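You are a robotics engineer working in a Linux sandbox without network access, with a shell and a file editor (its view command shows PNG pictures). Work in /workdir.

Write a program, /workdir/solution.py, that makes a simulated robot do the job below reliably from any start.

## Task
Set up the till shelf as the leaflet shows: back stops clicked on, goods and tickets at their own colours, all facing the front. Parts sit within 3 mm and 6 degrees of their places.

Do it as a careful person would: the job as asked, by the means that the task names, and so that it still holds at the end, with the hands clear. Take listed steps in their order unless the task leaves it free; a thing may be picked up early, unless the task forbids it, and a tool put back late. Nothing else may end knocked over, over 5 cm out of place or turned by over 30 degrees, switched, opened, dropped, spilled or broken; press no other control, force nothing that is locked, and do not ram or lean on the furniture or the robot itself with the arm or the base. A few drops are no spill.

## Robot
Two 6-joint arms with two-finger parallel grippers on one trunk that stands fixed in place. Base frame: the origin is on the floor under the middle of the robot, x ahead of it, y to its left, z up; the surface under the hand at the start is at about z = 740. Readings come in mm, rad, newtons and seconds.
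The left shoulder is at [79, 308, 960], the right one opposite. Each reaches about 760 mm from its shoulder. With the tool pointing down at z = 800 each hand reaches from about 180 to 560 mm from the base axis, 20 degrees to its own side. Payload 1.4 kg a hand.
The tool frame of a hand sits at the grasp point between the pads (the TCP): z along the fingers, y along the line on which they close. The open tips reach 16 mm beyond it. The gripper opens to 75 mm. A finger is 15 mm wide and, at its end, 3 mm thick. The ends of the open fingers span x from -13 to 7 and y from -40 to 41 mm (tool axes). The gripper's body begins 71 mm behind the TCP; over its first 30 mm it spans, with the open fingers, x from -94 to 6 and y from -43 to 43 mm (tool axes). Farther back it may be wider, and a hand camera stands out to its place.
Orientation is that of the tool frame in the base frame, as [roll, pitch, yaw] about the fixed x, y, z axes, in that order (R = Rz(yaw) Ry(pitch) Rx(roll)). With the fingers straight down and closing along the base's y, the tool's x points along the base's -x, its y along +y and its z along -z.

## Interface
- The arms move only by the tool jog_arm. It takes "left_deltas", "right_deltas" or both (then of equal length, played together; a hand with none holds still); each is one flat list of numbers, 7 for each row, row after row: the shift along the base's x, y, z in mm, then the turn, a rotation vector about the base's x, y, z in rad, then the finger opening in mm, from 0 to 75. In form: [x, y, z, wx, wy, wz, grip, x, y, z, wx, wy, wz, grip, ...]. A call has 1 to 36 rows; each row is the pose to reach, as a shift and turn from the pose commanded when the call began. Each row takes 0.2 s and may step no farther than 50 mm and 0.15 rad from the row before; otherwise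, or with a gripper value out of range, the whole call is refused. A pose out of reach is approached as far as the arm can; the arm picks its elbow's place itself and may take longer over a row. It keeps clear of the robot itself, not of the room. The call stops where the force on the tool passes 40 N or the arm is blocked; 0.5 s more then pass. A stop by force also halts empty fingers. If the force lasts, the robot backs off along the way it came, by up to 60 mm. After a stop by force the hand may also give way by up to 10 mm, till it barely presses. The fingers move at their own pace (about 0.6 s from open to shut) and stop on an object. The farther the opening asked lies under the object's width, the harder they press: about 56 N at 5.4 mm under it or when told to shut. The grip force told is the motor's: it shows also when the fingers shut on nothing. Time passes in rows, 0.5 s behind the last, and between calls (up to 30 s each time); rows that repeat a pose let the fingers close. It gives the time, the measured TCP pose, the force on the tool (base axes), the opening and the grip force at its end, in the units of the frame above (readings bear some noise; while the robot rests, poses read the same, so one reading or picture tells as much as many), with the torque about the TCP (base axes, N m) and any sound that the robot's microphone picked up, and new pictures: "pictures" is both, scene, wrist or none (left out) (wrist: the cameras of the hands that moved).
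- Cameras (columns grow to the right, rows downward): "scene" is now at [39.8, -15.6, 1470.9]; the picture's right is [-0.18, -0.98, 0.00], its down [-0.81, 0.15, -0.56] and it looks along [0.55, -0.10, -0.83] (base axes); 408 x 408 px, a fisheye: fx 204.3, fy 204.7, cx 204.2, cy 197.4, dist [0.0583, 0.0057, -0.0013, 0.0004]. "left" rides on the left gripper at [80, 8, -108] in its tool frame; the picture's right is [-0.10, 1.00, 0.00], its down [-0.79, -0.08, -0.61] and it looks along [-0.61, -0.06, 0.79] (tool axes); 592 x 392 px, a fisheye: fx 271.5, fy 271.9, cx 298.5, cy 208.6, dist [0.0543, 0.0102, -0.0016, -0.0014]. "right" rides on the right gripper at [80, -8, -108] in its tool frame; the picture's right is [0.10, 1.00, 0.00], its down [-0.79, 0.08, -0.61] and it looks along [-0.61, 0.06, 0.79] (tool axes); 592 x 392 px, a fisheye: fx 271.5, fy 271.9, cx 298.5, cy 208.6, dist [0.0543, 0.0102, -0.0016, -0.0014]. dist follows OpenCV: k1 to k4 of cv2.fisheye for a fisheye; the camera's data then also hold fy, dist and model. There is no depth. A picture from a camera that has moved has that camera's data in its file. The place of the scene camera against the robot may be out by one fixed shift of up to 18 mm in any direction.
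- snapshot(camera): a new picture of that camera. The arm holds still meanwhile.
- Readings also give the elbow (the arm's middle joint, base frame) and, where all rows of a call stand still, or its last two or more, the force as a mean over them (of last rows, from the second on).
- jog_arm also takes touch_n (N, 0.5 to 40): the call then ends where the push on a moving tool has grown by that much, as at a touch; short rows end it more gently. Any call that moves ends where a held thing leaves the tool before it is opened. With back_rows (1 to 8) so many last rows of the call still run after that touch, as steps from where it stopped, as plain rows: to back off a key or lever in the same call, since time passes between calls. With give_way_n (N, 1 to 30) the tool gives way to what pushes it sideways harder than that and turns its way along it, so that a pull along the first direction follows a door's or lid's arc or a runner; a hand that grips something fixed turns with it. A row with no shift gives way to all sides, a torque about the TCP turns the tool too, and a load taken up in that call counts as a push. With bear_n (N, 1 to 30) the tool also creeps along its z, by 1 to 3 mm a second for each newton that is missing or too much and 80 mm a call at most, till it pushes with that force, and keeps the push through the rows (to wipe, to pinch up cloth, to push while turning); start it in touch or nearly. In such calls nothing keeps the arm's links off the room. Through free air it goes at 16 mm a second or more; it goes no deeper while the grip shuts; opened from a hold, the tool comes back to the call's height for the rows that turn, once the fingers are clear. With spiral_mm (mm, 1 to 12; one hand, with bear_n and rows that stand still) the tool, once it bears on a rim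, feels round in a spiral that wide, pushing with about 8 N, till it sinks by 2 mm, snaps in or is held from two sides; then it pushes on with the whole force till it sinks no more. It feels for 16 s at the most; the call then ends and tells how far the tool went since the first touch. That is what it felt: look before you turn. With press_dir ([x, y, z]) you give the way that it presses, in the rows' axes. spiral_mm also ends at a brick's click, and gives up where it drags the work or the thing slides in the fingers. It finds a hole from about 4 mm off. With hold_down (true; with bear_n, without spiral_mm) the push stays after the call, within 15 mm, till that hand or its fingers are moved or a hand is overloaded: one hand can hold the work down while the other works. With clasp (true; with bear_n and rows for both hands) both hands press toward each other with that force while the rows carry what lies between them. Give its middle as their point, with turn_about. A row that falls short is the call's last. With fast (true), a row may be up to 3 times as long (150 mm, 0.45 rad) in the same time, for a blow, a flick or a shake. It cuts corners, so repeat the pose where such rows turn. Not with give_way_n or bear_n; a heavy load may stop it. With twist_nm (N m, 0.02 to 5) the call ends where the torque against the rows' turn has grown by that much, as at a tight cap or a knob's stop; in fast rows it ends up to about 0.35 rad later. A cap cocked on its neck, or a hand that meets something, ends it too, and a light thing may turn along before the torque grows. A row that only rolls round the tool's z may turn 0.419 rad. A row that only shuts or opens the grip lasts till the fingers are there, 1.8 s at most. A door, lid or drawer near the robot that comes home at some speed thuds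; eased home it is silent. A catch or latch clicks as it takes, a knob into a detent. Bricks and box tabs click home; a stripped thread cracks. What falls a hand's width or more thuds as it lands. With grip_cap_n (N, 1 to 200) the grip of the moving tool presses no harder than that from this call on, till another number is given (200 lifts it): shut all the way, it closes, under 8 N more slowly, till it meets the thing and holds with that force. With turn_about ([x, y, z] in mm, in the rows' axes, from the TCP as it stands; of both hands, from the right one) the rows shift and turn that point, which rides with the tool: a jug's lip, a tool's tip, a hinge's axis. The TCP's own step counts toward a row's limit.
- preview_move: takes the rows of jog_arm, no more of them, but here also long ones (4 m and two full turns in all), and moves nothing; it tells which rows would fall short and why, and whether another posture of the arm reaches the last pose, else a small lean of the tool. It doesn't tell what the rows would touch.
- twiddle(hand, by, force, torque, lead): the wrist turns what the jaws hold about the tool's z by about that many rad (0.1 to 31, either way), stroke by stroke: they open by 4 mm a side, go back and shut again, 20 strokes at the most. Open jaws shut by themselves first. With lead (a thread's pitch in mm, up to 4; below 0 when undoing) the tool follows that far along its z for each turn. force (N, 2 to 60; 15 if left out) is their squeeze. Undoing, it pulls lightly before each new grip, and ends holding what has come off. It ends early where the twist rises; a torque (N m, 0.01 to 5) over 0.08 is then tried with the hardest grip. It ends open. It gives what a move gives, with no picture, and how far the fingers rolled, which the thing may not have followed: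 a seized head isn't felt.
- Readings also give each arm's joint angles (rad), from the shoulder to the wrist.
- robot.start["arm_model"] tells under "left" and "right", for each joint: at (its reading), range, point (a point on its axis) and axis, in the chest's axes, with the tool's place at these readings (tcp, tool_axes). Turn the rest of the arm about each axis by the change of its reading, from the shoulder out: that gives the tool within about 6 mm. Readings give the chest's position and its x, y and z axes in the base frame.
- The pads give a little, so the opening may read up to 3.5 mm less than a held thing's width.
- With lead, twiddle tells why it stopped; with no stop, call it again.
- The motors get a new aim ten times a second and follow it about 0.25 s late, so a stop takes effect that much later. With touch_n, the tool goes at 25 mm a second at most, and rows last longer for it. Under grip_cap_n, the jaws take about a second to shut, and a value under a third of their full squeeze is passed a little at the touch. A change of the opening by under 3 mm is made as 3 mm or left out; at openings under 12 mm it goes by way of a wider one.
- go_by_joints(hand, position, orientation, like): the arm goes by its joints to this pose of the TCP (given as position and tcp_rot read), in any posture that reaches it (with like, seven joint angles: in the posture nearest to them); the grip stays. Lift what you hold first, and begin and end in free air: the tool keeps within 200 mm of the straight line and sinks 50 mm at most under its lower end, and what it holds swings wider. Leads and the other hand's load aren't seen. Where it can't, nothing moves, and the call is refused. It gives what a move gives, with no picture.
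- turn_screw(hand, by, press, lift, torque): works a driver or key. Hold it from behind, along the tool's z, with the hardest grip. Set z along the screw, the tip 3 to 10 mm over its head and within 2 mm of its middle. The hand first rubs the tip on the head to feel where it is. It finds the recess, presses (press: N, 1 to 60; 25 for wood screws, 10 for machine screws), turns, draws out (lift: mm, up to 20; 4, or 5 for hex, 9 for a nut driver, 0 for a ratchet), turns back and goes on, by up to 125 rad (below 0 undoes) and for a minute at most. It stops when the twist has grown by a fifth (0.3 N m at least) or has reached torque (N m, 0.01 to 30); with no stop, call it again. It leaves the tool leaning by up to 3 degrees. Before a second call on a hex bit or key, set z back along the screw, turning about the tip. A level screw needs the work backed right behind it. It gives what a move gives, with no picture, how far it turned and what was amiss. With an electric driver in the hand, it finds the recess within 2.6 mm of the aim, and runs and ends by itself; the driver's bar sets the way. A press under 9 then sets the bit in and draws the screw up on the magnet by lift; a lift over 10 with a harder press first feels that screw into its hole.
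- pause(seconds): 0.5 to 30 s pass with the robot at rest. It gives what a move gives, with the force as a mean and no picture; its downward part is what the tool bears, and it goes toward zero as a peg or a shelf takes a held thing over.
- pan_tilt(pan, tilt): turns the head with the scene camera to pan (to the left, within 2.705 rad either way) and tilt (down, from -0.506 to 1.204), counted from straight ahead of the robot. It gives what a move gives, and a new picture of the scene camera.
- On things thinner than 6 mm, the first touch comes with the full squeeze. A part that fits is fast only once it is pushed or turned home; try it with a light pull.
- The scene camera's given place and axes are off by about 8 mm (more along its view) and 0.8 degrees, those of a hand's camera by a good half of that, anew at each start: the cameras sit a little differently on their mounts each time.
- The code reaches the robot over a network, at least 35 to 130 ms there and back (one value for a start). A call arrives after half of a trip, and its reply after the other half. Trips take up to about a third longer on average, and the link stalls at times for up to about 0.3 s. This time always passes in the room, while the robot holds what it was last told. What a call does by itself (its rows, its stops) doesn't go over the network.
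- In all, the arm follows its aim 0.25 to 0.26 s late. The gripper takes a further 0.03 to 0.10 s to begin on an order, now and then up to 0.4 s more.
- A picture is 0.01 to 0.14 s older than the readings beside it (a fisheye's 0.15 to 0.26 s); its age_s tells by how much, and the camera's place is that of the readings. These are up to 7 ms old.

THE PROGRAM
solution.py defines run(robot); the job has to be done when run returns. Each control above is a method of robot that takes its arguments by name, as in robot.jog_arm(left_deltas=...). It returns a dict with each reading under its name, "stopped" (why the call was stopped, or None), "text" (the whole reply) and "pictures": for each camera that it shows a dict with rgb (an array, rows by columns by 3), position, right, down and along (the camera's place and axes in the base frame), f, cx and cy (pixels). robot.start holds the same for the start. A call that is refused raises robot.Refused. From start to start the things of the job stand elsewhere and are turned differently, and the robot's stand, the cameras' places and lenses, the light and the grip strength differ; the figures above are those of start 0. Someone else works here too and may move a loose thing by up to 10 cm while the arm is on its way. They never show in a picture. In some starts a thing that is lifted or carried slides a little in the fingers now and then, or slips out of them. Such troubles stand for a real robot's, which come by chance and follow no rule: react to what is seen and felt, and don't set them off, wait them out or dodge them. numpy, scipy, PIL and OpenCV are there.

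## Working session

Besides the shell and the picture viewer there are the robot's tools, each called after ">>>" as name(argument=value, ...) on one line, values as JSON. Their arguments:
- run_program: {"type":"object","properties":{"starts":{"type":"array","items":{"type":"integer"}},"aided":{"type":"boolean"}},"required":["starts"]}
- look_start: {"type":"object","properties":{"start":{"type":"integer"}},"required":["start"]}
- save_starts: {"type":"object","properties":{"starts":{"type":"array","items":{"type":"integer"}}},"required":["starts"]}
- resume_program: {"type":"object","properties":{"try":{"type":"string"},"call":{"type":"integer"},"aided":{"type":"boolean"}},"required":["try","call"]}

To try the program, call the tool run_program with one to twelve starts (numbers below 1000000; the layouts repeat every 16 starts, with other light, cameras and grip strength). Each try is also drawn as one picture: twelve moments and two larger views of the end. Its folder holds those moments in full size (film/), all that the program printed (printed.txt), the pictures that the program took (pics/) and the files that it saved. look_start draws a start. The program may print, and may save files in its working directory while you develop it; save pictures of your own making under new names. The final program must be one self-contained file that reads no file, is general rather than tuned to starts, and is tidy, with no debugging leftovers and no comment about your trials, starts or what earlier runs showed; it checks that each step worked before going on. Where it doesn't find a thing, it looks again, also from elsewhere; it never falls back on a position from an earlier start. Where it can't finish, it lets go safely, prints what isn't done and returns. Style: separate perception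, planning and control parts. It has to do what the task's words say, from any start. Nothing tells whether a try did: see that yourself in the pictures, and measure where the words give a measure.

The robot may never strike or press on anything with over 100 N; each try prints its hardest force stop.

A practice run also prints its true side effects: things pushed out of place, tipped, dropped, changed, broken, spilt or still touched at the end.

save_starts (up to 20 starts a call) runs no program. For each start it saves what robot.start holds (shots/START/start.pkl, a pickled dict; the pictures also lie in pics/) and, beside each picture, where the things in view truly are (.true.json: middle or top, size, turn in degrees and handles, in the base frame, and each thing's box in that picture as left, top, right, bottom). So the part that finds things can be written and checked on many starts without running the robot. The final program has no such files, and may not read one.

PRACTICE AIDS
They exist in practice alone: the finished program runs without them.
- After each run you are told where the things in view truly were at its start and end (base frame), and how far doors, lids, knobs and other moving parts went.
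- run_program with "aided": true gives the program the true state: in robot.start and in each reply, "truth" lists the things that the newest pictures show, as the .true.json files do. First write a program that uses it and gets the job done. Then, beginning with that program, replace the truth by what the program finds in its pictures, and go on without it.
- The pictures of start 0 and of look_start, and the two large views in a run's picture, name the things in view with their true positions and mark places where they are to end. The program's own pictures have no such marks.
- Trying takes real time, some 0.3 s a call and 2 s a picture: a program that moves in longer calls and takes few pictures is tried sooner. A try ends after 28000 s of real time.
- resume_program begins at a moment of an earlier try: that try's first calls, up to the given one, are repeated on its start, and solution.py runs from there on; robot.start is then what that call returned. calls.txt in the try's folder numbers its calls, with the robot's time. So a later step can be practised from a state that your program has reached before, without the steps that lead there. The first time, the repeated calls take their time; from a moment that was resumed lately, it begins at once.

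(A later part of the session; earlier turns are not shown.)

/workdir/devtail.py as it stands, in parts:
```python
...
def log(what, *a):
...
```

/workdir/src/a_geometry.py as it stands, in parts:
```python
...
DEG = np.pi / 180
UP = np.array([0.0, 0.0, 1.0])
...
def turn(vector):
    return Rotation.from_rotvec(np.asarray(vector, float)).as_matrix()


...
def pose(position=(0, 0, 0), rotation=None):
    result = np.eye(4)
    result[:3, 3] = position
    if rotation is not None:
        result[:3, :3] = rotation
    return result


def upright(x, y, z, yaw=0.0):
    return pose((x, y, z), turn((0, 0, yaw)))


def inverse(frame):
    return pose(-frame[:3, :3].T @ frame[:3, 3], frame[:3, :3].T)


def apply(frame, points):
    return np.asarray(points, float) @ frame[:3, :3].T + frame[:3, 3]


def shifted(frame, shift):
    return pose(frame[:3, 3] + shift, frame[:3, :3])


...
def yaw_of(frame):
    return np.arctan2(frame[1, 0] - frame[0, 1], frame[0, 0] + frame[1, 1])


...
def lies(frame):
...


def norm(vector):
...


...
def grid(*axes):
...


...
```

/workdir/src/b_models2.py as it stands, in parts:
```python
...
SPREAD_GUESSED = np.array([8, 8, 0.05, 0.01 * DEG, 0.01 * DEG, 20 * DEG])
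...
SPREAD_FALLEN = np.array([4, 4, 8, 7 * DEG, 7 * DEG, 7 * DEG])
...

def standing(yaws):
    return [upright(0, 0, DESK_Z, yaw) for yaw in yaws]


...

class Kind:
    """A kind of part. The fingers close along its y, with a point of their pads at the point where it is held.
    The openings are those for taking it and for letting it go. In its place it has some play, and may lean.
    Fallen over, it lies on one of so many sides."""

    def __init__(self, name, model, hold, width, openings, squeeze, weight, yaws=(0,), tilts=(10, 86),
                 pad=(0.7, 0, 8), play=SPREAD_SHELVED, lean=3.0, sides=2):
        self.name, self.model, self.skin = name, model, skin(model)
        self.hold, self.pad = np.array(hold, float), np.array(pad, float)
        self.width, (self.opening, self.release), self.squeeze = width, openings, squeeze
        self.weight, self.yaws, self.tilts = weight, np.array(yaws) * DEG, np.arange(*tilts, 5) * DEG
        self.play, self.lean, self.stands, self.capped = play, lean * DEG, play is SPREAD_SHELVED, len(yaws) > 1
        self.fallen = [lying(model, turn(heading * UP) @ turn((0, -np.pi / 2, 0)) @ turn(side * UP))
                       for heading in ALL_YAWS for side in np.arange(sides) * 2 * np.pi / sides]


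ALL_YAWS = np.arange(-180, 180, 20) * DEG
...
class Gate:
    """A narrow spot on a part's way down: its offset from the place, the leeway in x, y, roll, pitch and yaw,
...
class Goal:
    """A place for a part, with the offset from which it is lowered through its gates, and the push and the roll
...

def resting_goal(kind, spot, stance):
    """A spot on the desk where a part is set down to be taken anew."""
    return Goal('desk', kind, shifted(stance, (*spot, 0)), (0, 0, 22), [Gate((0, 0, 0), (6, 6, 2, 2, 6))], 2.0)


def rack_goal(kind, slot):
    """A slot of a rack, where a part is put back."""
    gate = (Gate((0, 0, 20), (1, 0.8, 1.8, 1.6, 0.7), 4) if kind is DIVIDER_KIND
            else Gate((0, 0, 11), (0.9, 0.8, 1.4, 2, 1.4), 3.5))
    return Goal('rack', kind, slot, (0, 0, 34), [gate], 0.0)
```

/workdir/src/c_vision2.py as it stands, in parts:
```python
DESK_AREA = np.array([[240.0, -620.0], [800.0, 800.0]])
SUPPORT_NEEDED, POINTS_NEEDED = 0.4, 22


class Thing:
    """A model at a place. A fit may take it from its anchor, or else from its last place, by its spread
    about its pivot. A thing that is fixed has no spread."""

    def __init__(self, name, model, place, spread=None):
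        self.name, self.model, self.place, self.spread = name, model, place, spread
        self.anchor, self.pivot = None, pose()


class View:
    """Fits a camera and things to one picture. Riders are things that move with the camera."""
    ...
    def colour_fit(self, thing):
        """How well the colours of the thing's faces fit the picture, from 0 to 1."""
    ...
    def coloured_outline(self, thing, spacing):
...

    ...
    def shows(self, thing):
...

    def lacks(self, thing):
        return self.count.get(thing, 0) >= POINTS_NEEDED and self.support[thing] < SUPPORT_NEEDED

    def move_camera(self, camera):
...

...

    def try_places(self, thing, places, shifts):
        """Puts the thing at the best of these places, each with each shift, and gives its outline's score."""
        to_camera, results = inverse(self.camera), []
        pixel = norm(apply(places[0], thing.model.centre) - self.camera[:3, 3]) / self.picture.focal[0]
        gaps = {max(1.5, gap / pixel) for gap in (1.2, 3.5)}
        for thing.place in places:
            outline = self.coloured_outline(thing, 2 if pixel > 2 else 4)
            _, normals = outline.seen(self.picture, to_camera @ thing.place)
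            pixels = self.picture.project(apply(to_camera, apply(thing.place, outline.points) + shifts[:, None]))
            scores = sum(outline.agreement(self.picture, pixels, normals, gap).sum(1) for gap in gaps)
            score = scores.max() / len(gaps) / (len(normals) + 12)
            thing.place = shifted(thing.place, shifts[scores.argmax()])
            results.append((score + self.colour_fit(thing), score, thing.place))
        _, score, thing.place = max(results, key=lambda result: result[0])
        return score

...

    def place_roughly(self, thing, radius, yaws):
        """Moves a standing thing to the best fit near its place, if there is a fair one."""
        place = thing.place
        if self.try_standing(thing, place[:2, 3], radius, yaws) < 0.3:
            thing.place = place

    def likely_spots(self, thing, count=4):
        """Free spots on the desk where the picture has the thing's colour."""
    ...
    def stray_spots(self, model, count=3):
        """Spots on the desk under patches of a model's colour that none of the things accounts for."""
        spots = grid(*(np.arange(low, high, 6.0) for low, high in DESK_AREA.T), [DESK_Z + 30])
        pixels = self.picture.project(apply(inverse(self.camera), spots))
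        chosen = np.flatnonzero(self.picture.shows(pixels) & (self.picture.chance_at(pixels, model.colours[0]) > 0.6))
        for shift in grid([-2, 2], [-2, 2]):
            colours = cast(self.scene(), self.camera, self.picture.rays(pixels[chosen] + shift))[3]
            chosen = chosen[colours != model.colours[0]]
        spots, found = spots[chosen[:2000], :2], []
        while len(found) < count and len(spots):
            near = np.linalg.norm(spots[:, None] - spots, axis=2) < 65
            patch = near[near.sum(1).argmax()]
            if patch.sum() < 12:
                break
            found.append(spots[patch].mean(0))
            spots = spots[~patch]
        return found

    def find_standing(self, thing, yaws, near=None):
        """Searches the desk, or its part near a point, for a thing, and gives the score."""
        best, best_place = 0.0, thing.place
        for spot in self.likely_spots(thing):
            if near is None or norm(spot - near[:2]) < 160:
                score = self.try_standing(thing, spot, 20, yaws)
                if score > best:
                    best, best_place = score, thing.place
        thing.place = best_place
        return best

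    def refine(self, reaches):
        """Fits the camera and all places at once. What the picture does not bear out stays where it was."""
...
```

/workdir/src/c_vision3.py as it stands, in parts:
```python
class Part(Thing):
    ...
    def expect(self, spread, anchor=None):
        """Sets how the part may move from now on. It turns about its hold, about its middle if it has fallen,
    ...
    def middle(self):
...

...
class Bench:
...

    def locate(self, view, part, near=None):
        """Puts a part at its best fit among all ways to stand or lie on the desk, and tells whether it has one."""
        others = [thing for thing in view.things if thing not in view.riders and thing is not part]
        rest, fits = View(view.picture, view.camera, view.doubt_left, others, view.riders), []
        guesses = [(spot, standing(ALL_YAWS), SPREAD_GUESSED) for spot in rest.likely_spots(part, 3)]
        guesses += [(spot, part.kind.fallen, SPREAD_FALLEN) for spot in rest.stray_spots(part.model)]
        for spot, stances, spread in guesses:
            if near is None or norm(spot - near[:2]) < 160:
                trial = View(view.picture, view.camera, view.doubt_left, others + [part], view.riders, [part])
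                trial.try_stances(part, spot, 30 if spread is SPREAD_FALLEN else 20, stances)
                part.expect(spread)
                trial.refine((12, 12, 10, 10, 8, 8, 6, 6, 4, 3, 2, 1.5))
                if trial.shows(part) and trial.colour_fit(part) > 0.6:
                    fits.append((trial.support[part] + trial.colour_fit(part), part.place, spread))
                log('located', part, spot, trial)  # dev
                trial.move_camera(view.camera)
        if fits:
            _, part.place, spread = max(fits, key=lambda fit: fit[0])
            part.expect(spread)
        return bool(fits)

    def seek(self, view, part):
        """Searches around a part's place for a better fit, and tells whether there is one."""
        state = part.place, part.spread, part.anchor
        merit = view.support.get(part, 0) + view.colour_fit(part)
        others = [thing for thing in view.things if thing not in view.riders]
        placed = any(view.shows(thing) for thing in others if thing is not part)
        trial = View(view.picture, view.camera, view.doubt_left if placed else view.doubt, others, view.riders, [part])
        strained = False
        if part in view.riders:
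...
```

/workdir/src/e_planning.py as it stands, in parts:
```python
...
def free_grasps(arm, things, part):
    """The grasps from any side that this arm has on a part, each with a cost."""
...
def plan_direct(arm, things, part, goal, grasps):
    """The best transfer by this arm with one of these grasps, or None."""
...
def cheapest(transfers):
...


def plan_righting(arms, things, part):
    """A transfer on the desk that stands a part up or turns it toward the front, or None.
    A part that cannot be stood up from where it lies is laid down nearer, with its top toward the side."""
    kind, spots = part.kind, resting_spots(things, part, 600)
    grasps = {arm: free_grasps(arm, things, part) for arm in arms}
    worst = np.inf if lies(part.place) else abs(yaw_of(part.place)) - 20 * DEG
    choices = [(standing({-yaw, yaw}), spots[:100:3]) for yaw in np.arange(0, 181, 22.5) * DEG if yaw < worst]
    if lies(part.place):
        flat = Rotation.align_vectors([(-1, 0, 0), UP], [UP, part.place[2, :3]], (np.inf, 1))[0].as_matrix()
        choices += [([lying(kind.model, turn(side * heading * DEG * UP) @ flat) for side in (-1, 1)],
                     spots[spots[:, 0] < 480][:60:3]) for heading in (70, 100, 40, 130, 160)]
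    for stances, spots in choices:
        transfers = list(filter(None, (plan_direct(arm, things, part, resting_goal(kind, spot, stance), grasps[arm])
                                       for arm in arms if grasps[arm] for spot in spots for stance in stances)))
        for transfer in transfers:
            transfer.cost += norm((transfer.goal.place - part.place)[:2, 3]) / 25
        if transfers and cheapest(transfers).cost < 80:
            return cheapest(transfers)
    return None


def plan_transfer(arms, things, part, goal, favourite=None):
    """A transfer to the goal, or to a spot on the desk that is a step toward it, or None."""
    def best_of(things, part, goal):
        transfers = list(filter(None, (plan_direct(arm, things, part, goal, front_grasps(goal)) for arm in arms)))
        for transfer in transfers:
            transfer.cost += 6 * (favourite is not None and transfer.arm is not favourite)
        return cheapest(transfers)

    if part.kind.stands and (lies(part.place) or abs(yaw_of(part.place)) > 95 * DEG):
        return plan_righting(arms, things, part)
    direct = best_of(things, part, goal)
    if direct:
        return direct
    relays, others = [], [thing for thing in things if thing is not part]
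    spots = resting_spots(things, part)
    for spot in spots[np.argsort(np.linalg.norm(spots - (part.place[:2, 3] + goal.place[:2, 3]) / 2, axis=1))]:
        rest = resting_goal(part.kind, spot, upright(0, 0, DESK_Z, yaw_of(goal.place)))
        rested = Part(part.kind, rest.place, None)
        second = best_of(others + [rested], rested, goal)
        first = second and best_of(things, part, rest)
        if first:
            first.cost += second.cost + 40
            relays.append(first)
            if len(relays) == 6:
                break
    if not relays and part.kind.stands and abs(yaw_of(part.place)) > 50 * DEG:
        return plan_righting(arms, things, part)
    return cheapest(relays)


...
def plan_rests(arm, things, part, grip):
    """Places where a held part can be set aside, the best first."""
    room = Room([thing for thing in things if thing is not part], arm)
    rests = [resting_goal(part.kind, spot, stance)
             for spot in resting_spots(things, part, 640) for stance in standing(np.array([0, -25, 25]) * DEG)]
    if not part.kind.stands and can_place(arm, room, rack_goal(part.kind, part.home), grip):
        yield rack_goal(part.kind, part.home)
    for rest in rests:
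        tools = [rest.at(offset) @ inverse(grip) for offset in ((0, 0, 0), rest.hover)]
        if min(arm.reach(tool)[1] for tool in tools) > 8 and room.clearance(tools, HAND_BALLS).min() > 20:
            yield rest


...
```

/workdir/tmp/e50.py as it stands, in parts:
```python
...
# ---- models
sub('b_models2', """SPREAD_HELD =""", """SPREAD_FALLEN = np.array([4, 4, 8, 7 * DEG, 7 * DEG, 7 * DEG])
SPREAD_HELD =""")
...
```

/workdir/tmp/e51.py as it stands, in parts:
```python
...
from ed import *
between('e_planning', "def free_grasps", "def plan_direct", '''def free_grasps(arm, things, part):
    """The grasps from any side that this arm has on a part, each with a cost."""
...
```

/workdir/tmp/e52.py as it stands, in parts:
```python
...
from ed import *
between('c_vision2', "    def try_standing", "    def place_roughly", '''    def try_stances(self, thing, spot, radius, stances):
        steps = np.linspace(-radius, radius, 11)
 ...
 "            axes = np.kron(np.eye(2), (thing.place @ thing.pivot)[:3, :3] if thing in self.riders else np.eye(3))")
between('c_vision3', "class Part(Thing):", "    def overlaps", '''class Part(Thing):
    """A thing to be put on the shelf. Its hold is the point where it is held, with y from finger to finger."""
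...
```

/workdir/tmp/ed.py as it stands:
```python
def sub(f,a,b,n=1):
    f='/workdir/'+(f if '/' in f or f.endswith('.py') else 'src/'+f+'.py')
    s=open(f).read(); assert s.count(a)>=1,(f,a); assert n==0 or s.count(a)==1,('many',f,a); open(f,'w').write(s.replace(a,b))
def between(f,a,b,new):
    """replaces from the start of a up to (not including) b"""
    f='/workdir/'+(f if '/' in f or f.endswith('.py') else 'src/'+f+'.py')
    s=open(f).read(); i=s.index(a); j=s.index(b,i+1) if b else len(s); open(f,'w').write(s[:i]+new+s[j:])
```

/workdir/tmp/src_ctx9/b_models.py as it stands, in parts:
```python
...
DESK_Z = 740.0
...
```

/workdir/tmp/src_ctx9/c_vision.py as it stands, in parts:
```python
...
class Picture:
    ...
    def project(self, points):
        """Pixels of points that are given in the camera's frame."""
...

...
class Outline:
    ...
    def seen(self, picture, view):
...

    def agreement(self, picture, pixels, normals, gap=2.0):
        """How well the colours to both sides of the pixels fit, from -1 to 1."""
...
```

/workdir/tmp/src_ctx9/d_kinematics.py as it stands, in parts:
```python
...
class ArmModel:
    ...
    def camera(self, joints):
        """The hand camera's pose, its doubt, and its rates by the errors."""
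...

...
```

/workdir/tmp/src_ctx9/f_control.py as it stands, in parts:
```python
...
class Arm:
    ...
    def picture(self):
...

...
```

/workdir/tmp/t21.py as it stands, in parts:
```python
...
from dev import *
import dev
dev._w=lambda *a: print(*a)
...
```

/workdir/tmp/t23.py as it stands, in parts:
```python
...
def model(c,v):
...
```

```bash
cd /workdir && sed -i 's/^import dev$/import dev, builtins/; s/^dev._w=.*/def _log(what,p,spot,v): print("  locate",p.name,np.rint(spot),"->",p.middle(),"top",p.place[:3,2].round(2).tolist(),"back",p.place[:3,0].round(2).tolist(),"support %.2f\/%d col %.2f"%(v.support.get(p,-1),v.count.get(p,0),v.colour_fit(p)))\ndev.log=_log/' tmp/t21.py && python tmp/t21.py runs/029_start79 "blue box" 301 303 390 392 && cp tmp/a.png tmp/b.png && python tmp/t21.py runs/027_start35 "blue box" 319 321 466 468
```

```text
call 301
  locate blue box [592.0 156.0] -> [576.0 152.0 798.8] top [0.0, 0.0, 1.0] back [-1.0, -0.0, 0.0] support 0.30/87 col 0.80
  locate blue box [576.0 124.0] -> [556.0 144.0 798.8] top [0.0, 0.0, 1.0] back [-0.5, 0.87, 0.0] support 0.29/78 col 0.89
  locate blue box [552.0 156.0] -> [556.0 144.0 798.8] top [0.0, 0.0, 1.0] back [-0.5, 0.87, 0.0] support 0.29/78 col 0.89
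  locate blue box [604.0 145.0] -> [592.7 147.1 776.4] top [-0.32, 0.89, 0.32] back [0.1, -0.3, 0.95] support 0.95/88 col 0.91
  locate blue box [779.0 339.0] -> [791.4 369.1 758.0] top [0.94, 0.34, 0.0] back [0.0, -0.0, -1.0] support 0.12/92 col 0.27
  locate blue box [793.0  10.0] -> [809.5  11.7 778.5] top [0.94, -0.34, -0.04] back [0.32, 0.91, -0.25] support 0.40/70 col 0.41
True 2.5s
call 303
  locate blue box [584.0 156.0] -> [567.4 157.2 798.7] top [-0.0, 0.0, 1.0] back [-1.0, 0.07, -0.0] support 0.47/38 col 0.70
  locate blue box [624.0 164.0] -> [608.0 160.0 798.8] top [0.0, 0.0, 1.0] back [-0.17, 0.98, 0.0] support 0.19/57 col 0.64
  locate blue box [600.0 124.0] -> [580.0 144.0 798.8] top [0.0, 0.0, 1.0] back [-0.77, 0.64, 0.0] support 0.30/50 col 0.71
  locate blue box [610.0 151.0] -> [608.3 140.7 758.3] top [-0.15, -0.99, 0.06] back [-0.11, 0.07, 0.99] support 0.44/43 col 0.77
  locate blue box [457.0 359.0] -> [487.0 328.8 758.0] top [0.5, 0.87, 0.0] back [-0.0, -0.0, 1.0] support 0.33/3 col 0.90
  locate blue box [792.0  11.0] -> [810.4  16.8 777.7] top [0.94, -0.34, 0.0] back [0.34, 0.94, -0.0] support 0.31/55 col 0.40
True 3.1s
call 390
  locate blue box [584.0 156.0] -> [576.0 148.0 798.8] top [0.0, 0.0, 1.0] back [-1.0, -0.0, 0.0] support 0.26/93 col 0.81
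  locate blue box [568.0 124.0] -> [576.0 136.0 798.8] top [0.0, 0.0, 1.0] back [-1.0, -0.0, 0.0] support 0.26/105 col 0.76
  locate blue box [608.0 116.0] -> [588.0 136.0 798.8] top [0.0, 0.0, 1.0] back [-0.77, -0.64, 0.0] support 0.26/105 col 0.71
  locate blue box [602.0 143.0] -> [592.9 147.4 775.8] top [-0.32, 0.89, 0.32] back [0.11, -0.31, 0.95] support 0.97/106 col 0.91
  locate blue box [792.0  12.0] -> [810.0 -18.0 777.7] top [0.77, 0.64, 0.0] back [0.64, -0.77, 0.0] support 0.12/55 col 0.51
  locate blue box [784.0 340.0] -> [790.3 369.6 758.0] top [0.94, 0.34, 0.0] back [0.0, -0.0, -1.0] support 0.10/96 col 0.27
True 2.4s
call 392
  locate blue box [584.0 148.0] -> [596.0 156.0 798.8] top [0.0, 0.0, 1.0] back [-0.5, 0.87, 0.0] support 0.17/71 col 0.68
  locate blue box [568.0 180.0] -> [564.0 160.0 798.8] top [0.0, 0.0, 1.0] back [-1.0, -0.0, 0.0] support 0.31/58 col 0.67
  locate blue box [552.0 132.0] -> [560.0 140.0 798.8] top [0.0, 0.0, 1.0] back [-0.5, 0.87, 0.0] support 0.22/74 col 0.65
  locate blue box [602.0 140.0] -> [608.3 128.2 758.0] top [-0.77, -0.64, 0.0] back [0.0, 0.0, 1.0] support 0.25/73 col 0.82
  locate blue box [455.0 361.0] -> [473.2 331.1 758.0] top [-1.0, 0.0, 0.0] back [-0.0, 0.0, -1.0] support 0.00/0 col 0.95
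  locate blue box [791.0  11.0] -> [821.3   5.0 777.7] top [-0.94, 0.34, 0.0] back [0.34, 0.94, 0.0] support 0.38/27 col 0.49
False 3.0s
call 319
  locate blue box [ 608.0 -228.0] -> [ 596.0 -232.0  798.8] top [0.0, 0.0, 1.0] back [-0.94, 0.34, 0.0] support 0.27/73 col 0.78
  locate blue box [536.0  84.0] -> [532.0 104.0 798.8] top [0.0, 0.0, 1.0] back [-0.5, 0.87, 0.0] support -1.00/0 col 0.00
  locate blue box [ 640.0 -212.0] -> [ 620.0 -228.0  798.8] top [0.0, 0.0, 1.0] back [-0.94, -0.34, 0.0] support 0.11/91 col 0.65
  locate blue box [ 626.0 -228.0] -> [ 607.4 -230.3  783.8] top [-0.9, -0.05, 0.44] back [0.44, 0.03, 0.9] support 0.96/68 col 0.92
  locate blue box [ 762.0 -179.0] -> [ 794.2 -180.7  778.5] top [-0.98, 0.02, 0.19] back [-0.05, -0.99, -0.16] support 0.60/55 col 0.68
True 1.8s
call 321
  locate blue box [ 624.0 -220.0] -> [ 616.0 -228.0  798.8] top [0.0, 0.0, 1.0] back [-1.0, -0.0, 0.0] support 0.33/49 col 0.62
  locate blue box [ 584.0 -212.0] -> [ 592.0 -232.0  798.8] top [0.0, 0.0, 1.0] back [-1.0, -0.0, 0.0] support 0.33/52 col 0.67
  locate blue box [616.0  84.0] -> [600.0  64.0 798.8] top [0.0, 0.0, 1.0] back [-0.94, 0.34, 0.0] support 0.05/19 col 0.01
  locate blue box [ 628.0 -222.0] -> [ 632.7 -225.1  753.0] top [-0.94, -0.04, 0.35] back [0.35, 0.03, 0.94] support 0.70/45 col 0.89
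  locate blue box [ 761.0 -180.0] -> [ 794.4 -179.6  780.7] top [-1.0, 0.03, 0.0] back [-0.03, -0.98, -0.17] support 0.55/47 col 0.53
  locate blue box [496.0  27.0] -> [525.6  20.7 758.0] top [-0.94, -0.34, 0.0] back [0.0, 0.0, 1.0] support 0.00/1 col 0.86
True 3.0s
call 466
  locate blue box [ 776.0 -196.0] -> [ 798.2 -201.6  798.7] top [-0.0, -0.0, 1.0] back [-0.29, -0.96, -0.0] support 0.51/65 col 0.60
  locate blue box [ 592.0 -228.0] -> [ 592.0 -212.0  798.8] top [0.0, 0.0, 1.0] back [-0.17, 0.98, 0.0] support 0.30/118 col 0.66
  locate blue box [ 632.0 -204.0] -> [ 616.0 -208.0  798.8] top [0.0, 0.0, 1.0] back [-0.94, 0.34, 0.0] support 0.11/115 col 0.66
  locate blue box [ 625.0 -235.0] -> [ 624.8 -238.9  758.1] top [-0.93, -0.38, 0.01] back [0.0, 0.01, 1.0] support 0.97/125 col 0.90
  locate blue box [ 762.0 -192.0] -> [ 796.4 -201.8  774.8] top [-0.95, 0.3, -0.06] back [0.3, 0.95, 0.02] support 0.60/85 col 0.66
True 1.8s
call 468
  locate blue box [ 608.0 -228.0] -> [ 608.0 -244.0  798.8] top [0.0, 0.0, 1.0] back [-0.94, -0.34, 0.0] support 0.35/68 col 0.76
  locate blue box [ 648.0 -220.0] -> [ 644.0 -216.0  798.8] top [0.0, 0.0, 1.0] back [-0.5, 0.87, 0.0] support 0.29/68 col 0.62
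  locate blue box [ 592.0 -260.0] -> [ 608.0 -244.0  798.8] top [0.0, 0.0, 1.0] back [-0.94, -0.34, 0.0] support 0.35/68 col 0.76
  locate blue box [ 626.0 -239.0] -> [ 625.4 -239.6  757.8] top [-0.93, -0.36, 0.01] back [-0.0, 0.03, 1.0] support 0.79/70 col 0.89
  locate blue box [ 762.0 -179.0] -> [ 795.1 -177.8  781.1] top [-0.99, -0.02, 0.12] back [-0.0, -0.98, -0.18] support 0.53/45 col 0.56
  locate blue box [494.0  31.0] -> [494.3  55.3 777.7] top [0.17, 0.98, 0.0] back [0.98, -0.17, 0.0] support 0.62/8 col 0.78
True 2.9s
```

View /workdir/tmp/b.png

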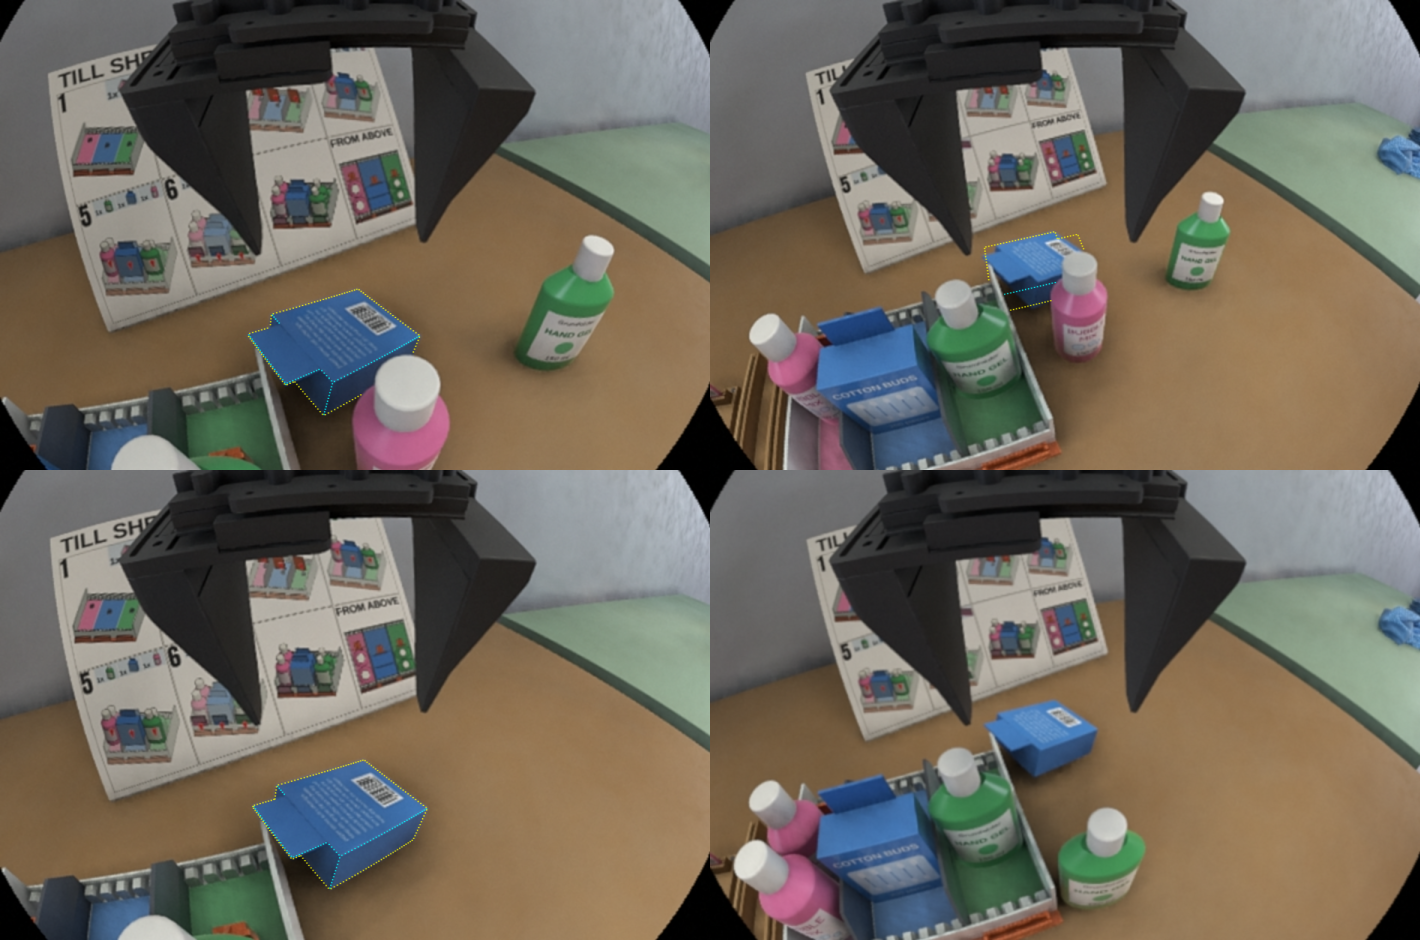

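```bash
cd /workdir && cat > tmp/e53.py <<'E'
import sys; sys.path.insert(0,'/workdir/tmp')
from ed import *
between('c_vision2', "    def try_places", "    def place_roughly", '''    def rank_places(self, thing, places, shifts):
        """Each of these places with its best shift, as (outline's score, place), the best fit first."""
        to_camera, results = inverse(self.camera), []
        pixel = norm(apply(places[0], thing.model.centre) - self.camera[:3, 3]) / self.picture.focal[0]
        gaps = {max(1.5, gap / pixel) for gap in (1.2, 3.5)}
        for thing.place in places:
            outline = self.coloured_outline(thing, 2 if pixel > 2 else 4)
            _, normals = outline.seen(self.picture, to_camera @ thing.place)
            pixels = self.picture.project(apply(to_camera, apply(thing.place, outline.points) + shifts[:, None]))
            scores = sum(outline.agreement(self.picture, pixels, normals, gap).sum(1) for gap in gaps)
            score = scores.max() / len(gaps) / (len(normals) + 12)
            thing.place = shifted(thing.place, shifts[scores.argmax()])
            results.append((score + self.colour_fit(thing), score, thing.place))
        return [result[1:] for result in sorted(results, key=lambda result: -result[0])]

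    def try_places(self, thing, places, shifts):
        """Puts the thing at the best of these places, and gives its outline's score."""
        score, thing.place = self.rank_places(thing, places, shifts)[0]
        return score

    def try_standing(self, thing, spot, radius, yaws):
        return self.try_places(thing, standing(spot, yaws), level_shifts(radius))

    def fallen_places(self, part, spot):
        """The best few ways for a part to lie near a spot: flat, or with either end propped up."""
        flat = self.rank_places(part, [shifted(place, (*spot, 0)) for place in part.kind.fallen], level_shifts(35))
        places = [lying(part.model, turn(slope * np.cross(place[:3, 2], UP)) @ place[:3, :3],
                        apply(place, part.model.centre)[:2])
                  for _, place in flat[:10] for slope in np.array([0, 13, 26, 40, -15, -30]) * DEG]
        return [place for _, place in self.rank_places(part, places, level_shifts(22))[:4]]

''')
sub('c_vision2', '''class Thing:''', '''def level_shifts(radius):
    steps = np.linspace(-radius, radius, 11)
    return grid(steps, steps, [0])


class Thing:''')
sub('c_vision2', '''            found.append(spots[patch].mean(0))
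            spots = spots[~patch]
        return found''', '''            found.append(spots[patch].mean(0))
            spots = spots[~patch]
        return [spot for spot in found if spot[0] < FARTHEST_X]''')
sub('c_vision2', "SUPPORT_NEEDED, POINTS_NEEDED", "FARTHEST_X = 750.0\nSUPPORT_NEEDED, POINTS_NEEDED")
sub('c_vision2', '''    def lacks(self, thing):''', '''    def merit(self, thing):
        return self.support.get(thing, 0) + self.colour_fit(thing)

    def lacks(self, thing):''')
between('b_models2', "def standing(yaws)", "class Kind:", '''def standing(spot, yaws):
    return [upright(*spot, DESK_Z, yaw) for yaw in yaws]


def lying(model, rotation, spot=(0, 0)):
    """The pose of a model that is turned so, with its middle over a spot and its lowest point on the desk."""
    return pose(np.r_[spot - (rotation @ model.centre)[:2], DESK_Z - (model.points @ rotation[2]).min()], rotation)


''')
between('b_models2', "def resting_goal", "def rack_goal", '''def resting_goal(kind, place):
    """A place on the desk where a part is set down to be taken anew."""
    return Goal('desk', kind, place, (0, 0, 22), [Gate((0, 0, 0), (6, 6, 2, 2, 6))], 2.0)


''')
between('e_planning', "def plan_righting", "def plan_transfer", '''def plan_righting(arms, things, part):
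    """A transfer on the desk that stands a part up or turns it toward the front, or None.
    A part that cannot be stood up from where it lies is laid down nearer, with its top toward the side."""
    kind, spots = part.kind, resting_spots(things, part, 600)
    grasps = {arm: free_grasps(arm, things, part) for arm in arms}
    worst = np.inf if lies(part.place) else abs(yaw_of(part.place)) - 20 * DEG
    choices = [[place for spot in spots[:100:3] for place in standing(spot, {-yaw, yaw})]
               for yaw in np.arange(0, 181, 22.5) * DEG if yaw < worst]
    if lies(part.place):
        flat = Rotation.align_vectors([(-1, 0, 0), UP], [UP, part.place[2, :3]], (np.inf, 1))[0].as_matrix()
        choices += [[lying(kind.model, turn(side * heading * UP) @ flat, spot)
                     for spot in spots[spots[:, 0] < 480][:60:3] for side in (-1, 1)]
                    for heading in np.array([70, 100, 40, 130, 160]) * DEG]
    for places in choices:
        transfers = list(filter(None, (plan_direct(arm, things, part, resting_goal(kind, place), grasps[arm])
                                       for arm in arms if grasps[arm] for place in places)))
        for transfer in transfers:
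            transfer.cost += norm((transfer.goal.place - part.place)[:2, 3]) / 25
        if transfers and cheapest(transfers).cost < 80:
            return cheapest(transfers)
    return None


''')
sub('e_planning', "resting_goal(part.kind, spot, upright(0, 0, DESK_Z, yaw_of(goal.place)))", "resting_goal(part.kind, upright(*spot, DESK_Z, yaw_of(goal.place)))")
sub('e_planning', """    rests = [resting_goal(part.kind, spot, stance)
             for spot in resting_spots(things, part, 640) for stance in standing(np.array([0, -25, 25]) * DEG)]""",
"""    rests = [resting_goal(part.kind, place) for spot in resting_spots(things, part, 640)
             for place in standing(spot, np.array([0, -25, 25]) * DEG)]""")
between('c_vision3', "    def locate", "    def seek", '''    def locate(self, view, part, near=None):
        """Puts a part at its best fit among all ways to stand or lie on the desk, and tells whether it has one."""
        others = [thing for thing in view.things if thing not in view.riders and thing is not part]
        rest = View(view.picture, view.camera, view.doubt_left, others, view.riders)
        trial = View(view.picture, view.camera, view.doubt_left, others + [part], view.riders, [part])
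        wanted = lambda spot: near is None or norm(spot - near[:2]) < SEEK_RADIUS
        guesses = [(trial.rank_places(part, standing(spot, ALL_YAWS), level_shifts(20))[0][1], SPREAD_GUESSED)
                   for spot in filter(wanted, rest.likely_spots(part))]
        guesses += [(place, SPREAD_FALLEN) for spot in filter(wanted, rest.stray_spots(part.model))
                    for place in trial.fallen_places(part, spot)]
        fits = []
        for part.place, spread in guesses:
            part.expect(spread)
            trial.refine((10, 10, 8, 8, 6, 6, 6, 4, 4, 3, 2, 1.5))
            if trial.shows(part) and trial.merit(part) > MERIT_NEEDED and lies(part.place) == (spread is SPREAD_FALLEN):
                fits.append((trial.merit(part), part.place, spread))
            log('located', part, part.middle(), trial)  # dev
            trial.move_camera(view.camera)
        if fits:
            _, part.place, spread = max(fits, key=lambda fit: fit[0])
            part.expect(spread)
        return bool(fits)

''')
sub('c_vision2', "SUPPORT_NEEDED, POINTS_NEEDED = 0.4, 22", "SUPPORT_NEEDED, POINTS_NEEDED, MERIT_NEEDED = 0.4, 22, 1.45")
sub('c_vision2', "FARTHEST_X = 750.0", "FARTHEST_X, SEEK_RADIUS = 750.0, 160.0")
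sub('c_vision2', "norm(spot - near[:2]) < 160", "norm(spot - near[:2]) < SEEK_RADIUS")
E
python tmp/e53.py && sed -i 's/mine.place=shifted(lying(\(.*\)),(\*xy,0))/mine.place=lying(\1,xy)/' tmp/t20.py && (python tmp/t21.py runs/029_start79 "blue box" 301 303 392 408 | grep -v "0.0, 1.0\] back" & python tmp/t21.py runs/027_start35 "blue box" 319 321 454 468 > tmp/o2.txt; wait; grep -v "0.0, 1.0\] back" tmp/o2.txt) | cut -c25-
```

```text
 147.0 777.0] -> [592.2 147.1 776.9] top [-0.32, 0.89, 0.32] back [0.11, -0.3, 0.95] support 0.97/89 col 0.90
 136.0 784.0] -> [581.6 136.0 784.0] top [-0.93, -0.1, 0.34] back [0.35, -0.03, 0.94] support 0.56/80 col 0.87
 147.0 777.0] -> [591.8 147.3 777.4] top [-0.32, 0.89, 0.33] back [0.11, -0.31, 0.95] support 0.98/88 col 0.90
 147.0 776.0] -> [592.8 147.1 776.3] top [-0.32, 0.89, 0.32] back [0.1, -0.3, 0.95] support 0.96/88 col 0.92


 142.0 782.0] -> [590.3 141.6 782.2] top [-0.91, -0.03, 0.41] back [0.41, -0.05, 0.91] support 0.63/45 col 0.88
 147.0 773.0] -> [596.1 146.7 772.6] top [-0.32, 0.9, 0.31] back [0.08, -0.3, 0.95] support 0.89/45 col 0.88
 136.0 773.0] -> [586.5 136.1 773.5] top [-0.97, -0.13, 0.22] back [0.23, -0.09, 0.97] support 0.57/44 col 0.90
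 145.0 783.0] -> [599.8 144.9 782.5] top [-0.86, 0.06, 0.51] back [0.51, -0.03, 0.86] support 0.56/43 col 0.89
 327.0 772.0] -> [470.5 326.8 772.1] top [-0.96, 0.01, -0.28] back [0.28, -0.01, -0.96] support 0.74/30 col 0.88
 326.0 773.0] -> [478.0 326.4 772.6] top [-0.91, 0.33, -0.26] back [0.24, -0.09, -0.97] support 0.33/13 col 0.93
 322.0 783.0] -> [470.2 322.1 783.5] top [-0.86, 0.0, -0.51] back [0.51, -0.0, -0.86] support 0.55/22 col 0.86
 333.0 766.0] -> [472.8 333.4 765.7] top [-0.97, 0.0, -0.26] back [-0.26, 0.0, 0.97] support 0.00/0 col 0.91


 147.0 775.0] -> [593.5 146.9 774.6] top [-0.31, 0.9, 0.31] back [0.09, -0.3, 0.95] support 0.92/66 col 0.90
 136.0 777.0] -> [585.5 136.4 776.6] top [-0.96, -0.16, 0.24] back [0.25, -0.02, 0.97] support 0.61/66 col 0.89
 136.0 776.0] -> [585.9 135.9 776.0] top [-0.96, -0.15, 0.25] back [0.25, -0.02, 0.97] support 0.55/66 col 0.90
 138.0 779.0] -> [583.3 137.7 779.1] top [-0.96, -0.14, 0.26] back [0.26, -0.02, 0.96] support 0.63/65 col 0.90
 342.0 771.0] -> [490.2 341.9 770.8] top [-0.17, 0.96, 0.22] back [-0.04, 0.22, -0.97] support 1.00/8 col 0.91
 342.0 758.0] -> [512.2 341.9 758.0] top [0.77, 0.64, 0.0] back [0.0, 0.0, -1.0] support 0.61/1 col 0.88
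 342.0 771.0] -> [512.2 341.9 770.8] top [0.75, 0.63, 0.22] back [0.17, 0.14, -0.97] support 0.66/6 col 0.87
 339.0 766.0] -> [449.0 339.3 765.7] top [-0.48, -0.84, -0.26] back [-0.13, -0.22, 0.97] support 0.00/0 col 0.91


 147.0 774.0] -> [593.7 147.1 774.4] top [-0.31, 0.9, 0.31] back [0.09, -0.3, 0.95] support 0.93/68 col 0.90
 135.0 773.0] -> [588.6 135.0 773.1] top [-0.96, -0.18, 0.23] back [0.23, -0.03, 0.97] support 0.62/65 col 0.89
 130.0 763.0] -> [604.2 129.7 762.5] top [0.42, -0.78, -0.47] back [0.11, -0.47, 0.87] support 0.57/63 col 0.90
 145.0 769.0] -> [598.7 145.0 769.1] top [-0.29, 0.91, 0.29] back [0.07, -0.29, 0.96] support 0.87/67 col 0.92
 342.0 771.0] -> [490.2 341.9 770.8] top [-0.17, 0.96, 0.22] back [-0.04, 0.22, -0.97] support 0.88/8 col 0.91
 342.0 758.0] -> [512.2 341.9 758.0] top [0.77, 0.64, 0.0] back [0.0, 0.0, -1.0] support 1.00/1 col 0.88
 342.0 771.0] -> [512.2 341.9 770.8] top [0.75, 0.63, 0.22] back [0.17, 0.14, -0.97] support 0.76/5 col 0.88
 392.0 773.0] -> [429.0 391.7 772.6] top [0.17, 0.95, -0.26] back [-0.04, -0.25, -0.97] support 0.67/3 col 0.92


0 -231.0  769.0] -> [ 629.9 -231.1  768.7] top [0.85, 0.0, -0.53] back [0.53, 0.04, 0.85] support 0.66/71 col 0.94
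0 -230.0  783.0] -> [ 608.9 -230.1  783.5] top [-0.89, -0.05, 0.45] back [0.45, 0.02, 0.89] support 0.97/69 col 0.91
0 -230.0  784.0] -> [ 607.4 -230.3  783.8] top [-0.9, -0.05, 0.44] back [0.44, 0.03, 0.9] support 0.97/68 col 0.92
0 -230.0  784.0] -> [ 608.5 -230.2  783.5] top [-0.89, -0.05, 0.45] back [0.45, 0.02, 0.89] support 0.97/69 col 0.92


0 -228.0  772.0] -> [ 618.4 -228.4  771.5] top [-0.91, -0.04, 0.41] back [0.41, 0.01, 0.91] support 0.69/45 col 0.89
0 -232.0  792.0] -> [ 598.5 -231.8  792.0] top [-0.8, -0.07, 0.6] back [0.6, 0.06, 0.8] support 0.69/44 col 0.96
0 -231.0  783.0] -> [ 609.0 -230.7  783.0] top [-0.9, -0.04, 0.43] back [0.43, 0.01, 0.9] support 0.81/45 col 0.88
0 -228.0  762.0] -> [ 643.0 -227.9  762.2] top [0.93, 0.03, -0.38] back [0.38, 0.03, 0.93] support 0.55/49 col 0.80
  -4.0 771.0] -> [530.6  -3.9 770.7] top [0.97, 0.0, 0.22] back [-0.22, -0.0, 0.97] support 0.00/1 col 0.91
  15.0 771.0] -> [539.4  15.2 770.7] top [0.92, 0.33, 0.22] back [-0.21, -0.08, 0.97] support 0.00/0 col 0.87
  -8.0 785.0] -> [535.0  -8.3 785.0] top [-0.43, -0.75, -0.5] back [0.25, 0.43, -0.87] support 0.11/9 col 0.72
  11.0 766.0] -> [543.8  10.8 765.7] top [0.91, 0.33, -0.26] back [0.24, 0.09, 0.97] support 0.00/1 col 0.79


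0 -239.0  759.0] -> [ 624.2 -239.2  758.8] top [-0.93, -0.37, 0.01] back [0.0, 0.02, 1.0] support 0.79/66 col 0.89
0 -234.0  752.0] -> [ 647.0 -233.7  751.8] top [0.93, 0.27, -0.24] back [0.2, 0.15, 0.97] support 0.63/74 col 0.91
0 -239.0  760.0] -> [ 623.2 -239.2  760.0] top [-0.93, -0.37, 0.02] back [0.01, 0.02, 1.0] support 0.80/68 col 0.89
0 -233.0  759.0] -> [ 639.5 -233.1  758.9] top [0.92, 0.3, -0.27] back [0.24, 0.13, 0.96] support 0.68/65 col 0.88
 -19.0 773.0] -> [507.6 -19.4 772.6] top [-0.91, -0.33, -0.26] back [0.24, 0.09, -0.97] support 0.56/16 col 0.83
  -4.0 758.0] -> [503.2  -4.4 758.0] top [0.17, 0.98, 0.0] back [-0.0, -0.0, 1.0] support 1.00/1 col 0.83
   3.0 771.0] -> [520.8   2.6 770.7] top [-0.17, 0.96, 0.22] back [0.04, -0.22, 0.97] support 0.00/0 col 0.89
 -19.0 772.0] -> [513.8 -19.4 771.8] top [-0.15, -0.85, -0.5] back [-0.09, -0.49, 0.87] support 0.00/1 col 0.88


0 -240.0  758.0] -> [ 625.2 -239.6  757.9] top [-0.93, -0.36, 0.01] back [-0.0, 0.02, 1.0] support 0.79/70 col 0.89
0 -234.0  751.0] -> [ 646.2 -234.2  751.4] top [0.93, 0.28, -0.24] back [0.21, 0.14, 0.97] support 0.64/87 col 0.90
0 -240.0  761.0] -> [ 622.0 -239.5  761.1] top [-0.93, -0.36, 0.02] back [0.01, 0.03, 1.0] support 0.78/73 col 0.89
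0 -233.0  760.0] -> [ 637.6 -233.1  760.2] top [0.91, 0.32, -0.28] back [0.26, 0.11, 0.96] support 0.66/68 col 0.88
  25.0 758.0] -> [498.7  25.3 758.0] top [-0.17, -0.98, 0.0] back [0.0, 0.0, 1.0] support 0.49/2 col 0.81
  11.0 766.0] -> [535.5  11.1 765.7] top [-0.74, -0.62, -0.26] back [-0.2, -0.17, 0.97] support 0.00/3 col 0.90
 -19.0 772.0] -> [511.9 -18.7 771.8] top [-0.15, -0.85, -0.5] back [-0.09, -0.49, 0.87] support 0.00/0 col 0.87
   1.0 771.0] -> [533.7   0.7 770.7] top [0.92, -0.33, 0.22] back [-0.21, 0.08, 0.97] support 0.60/5 col 0.84
```

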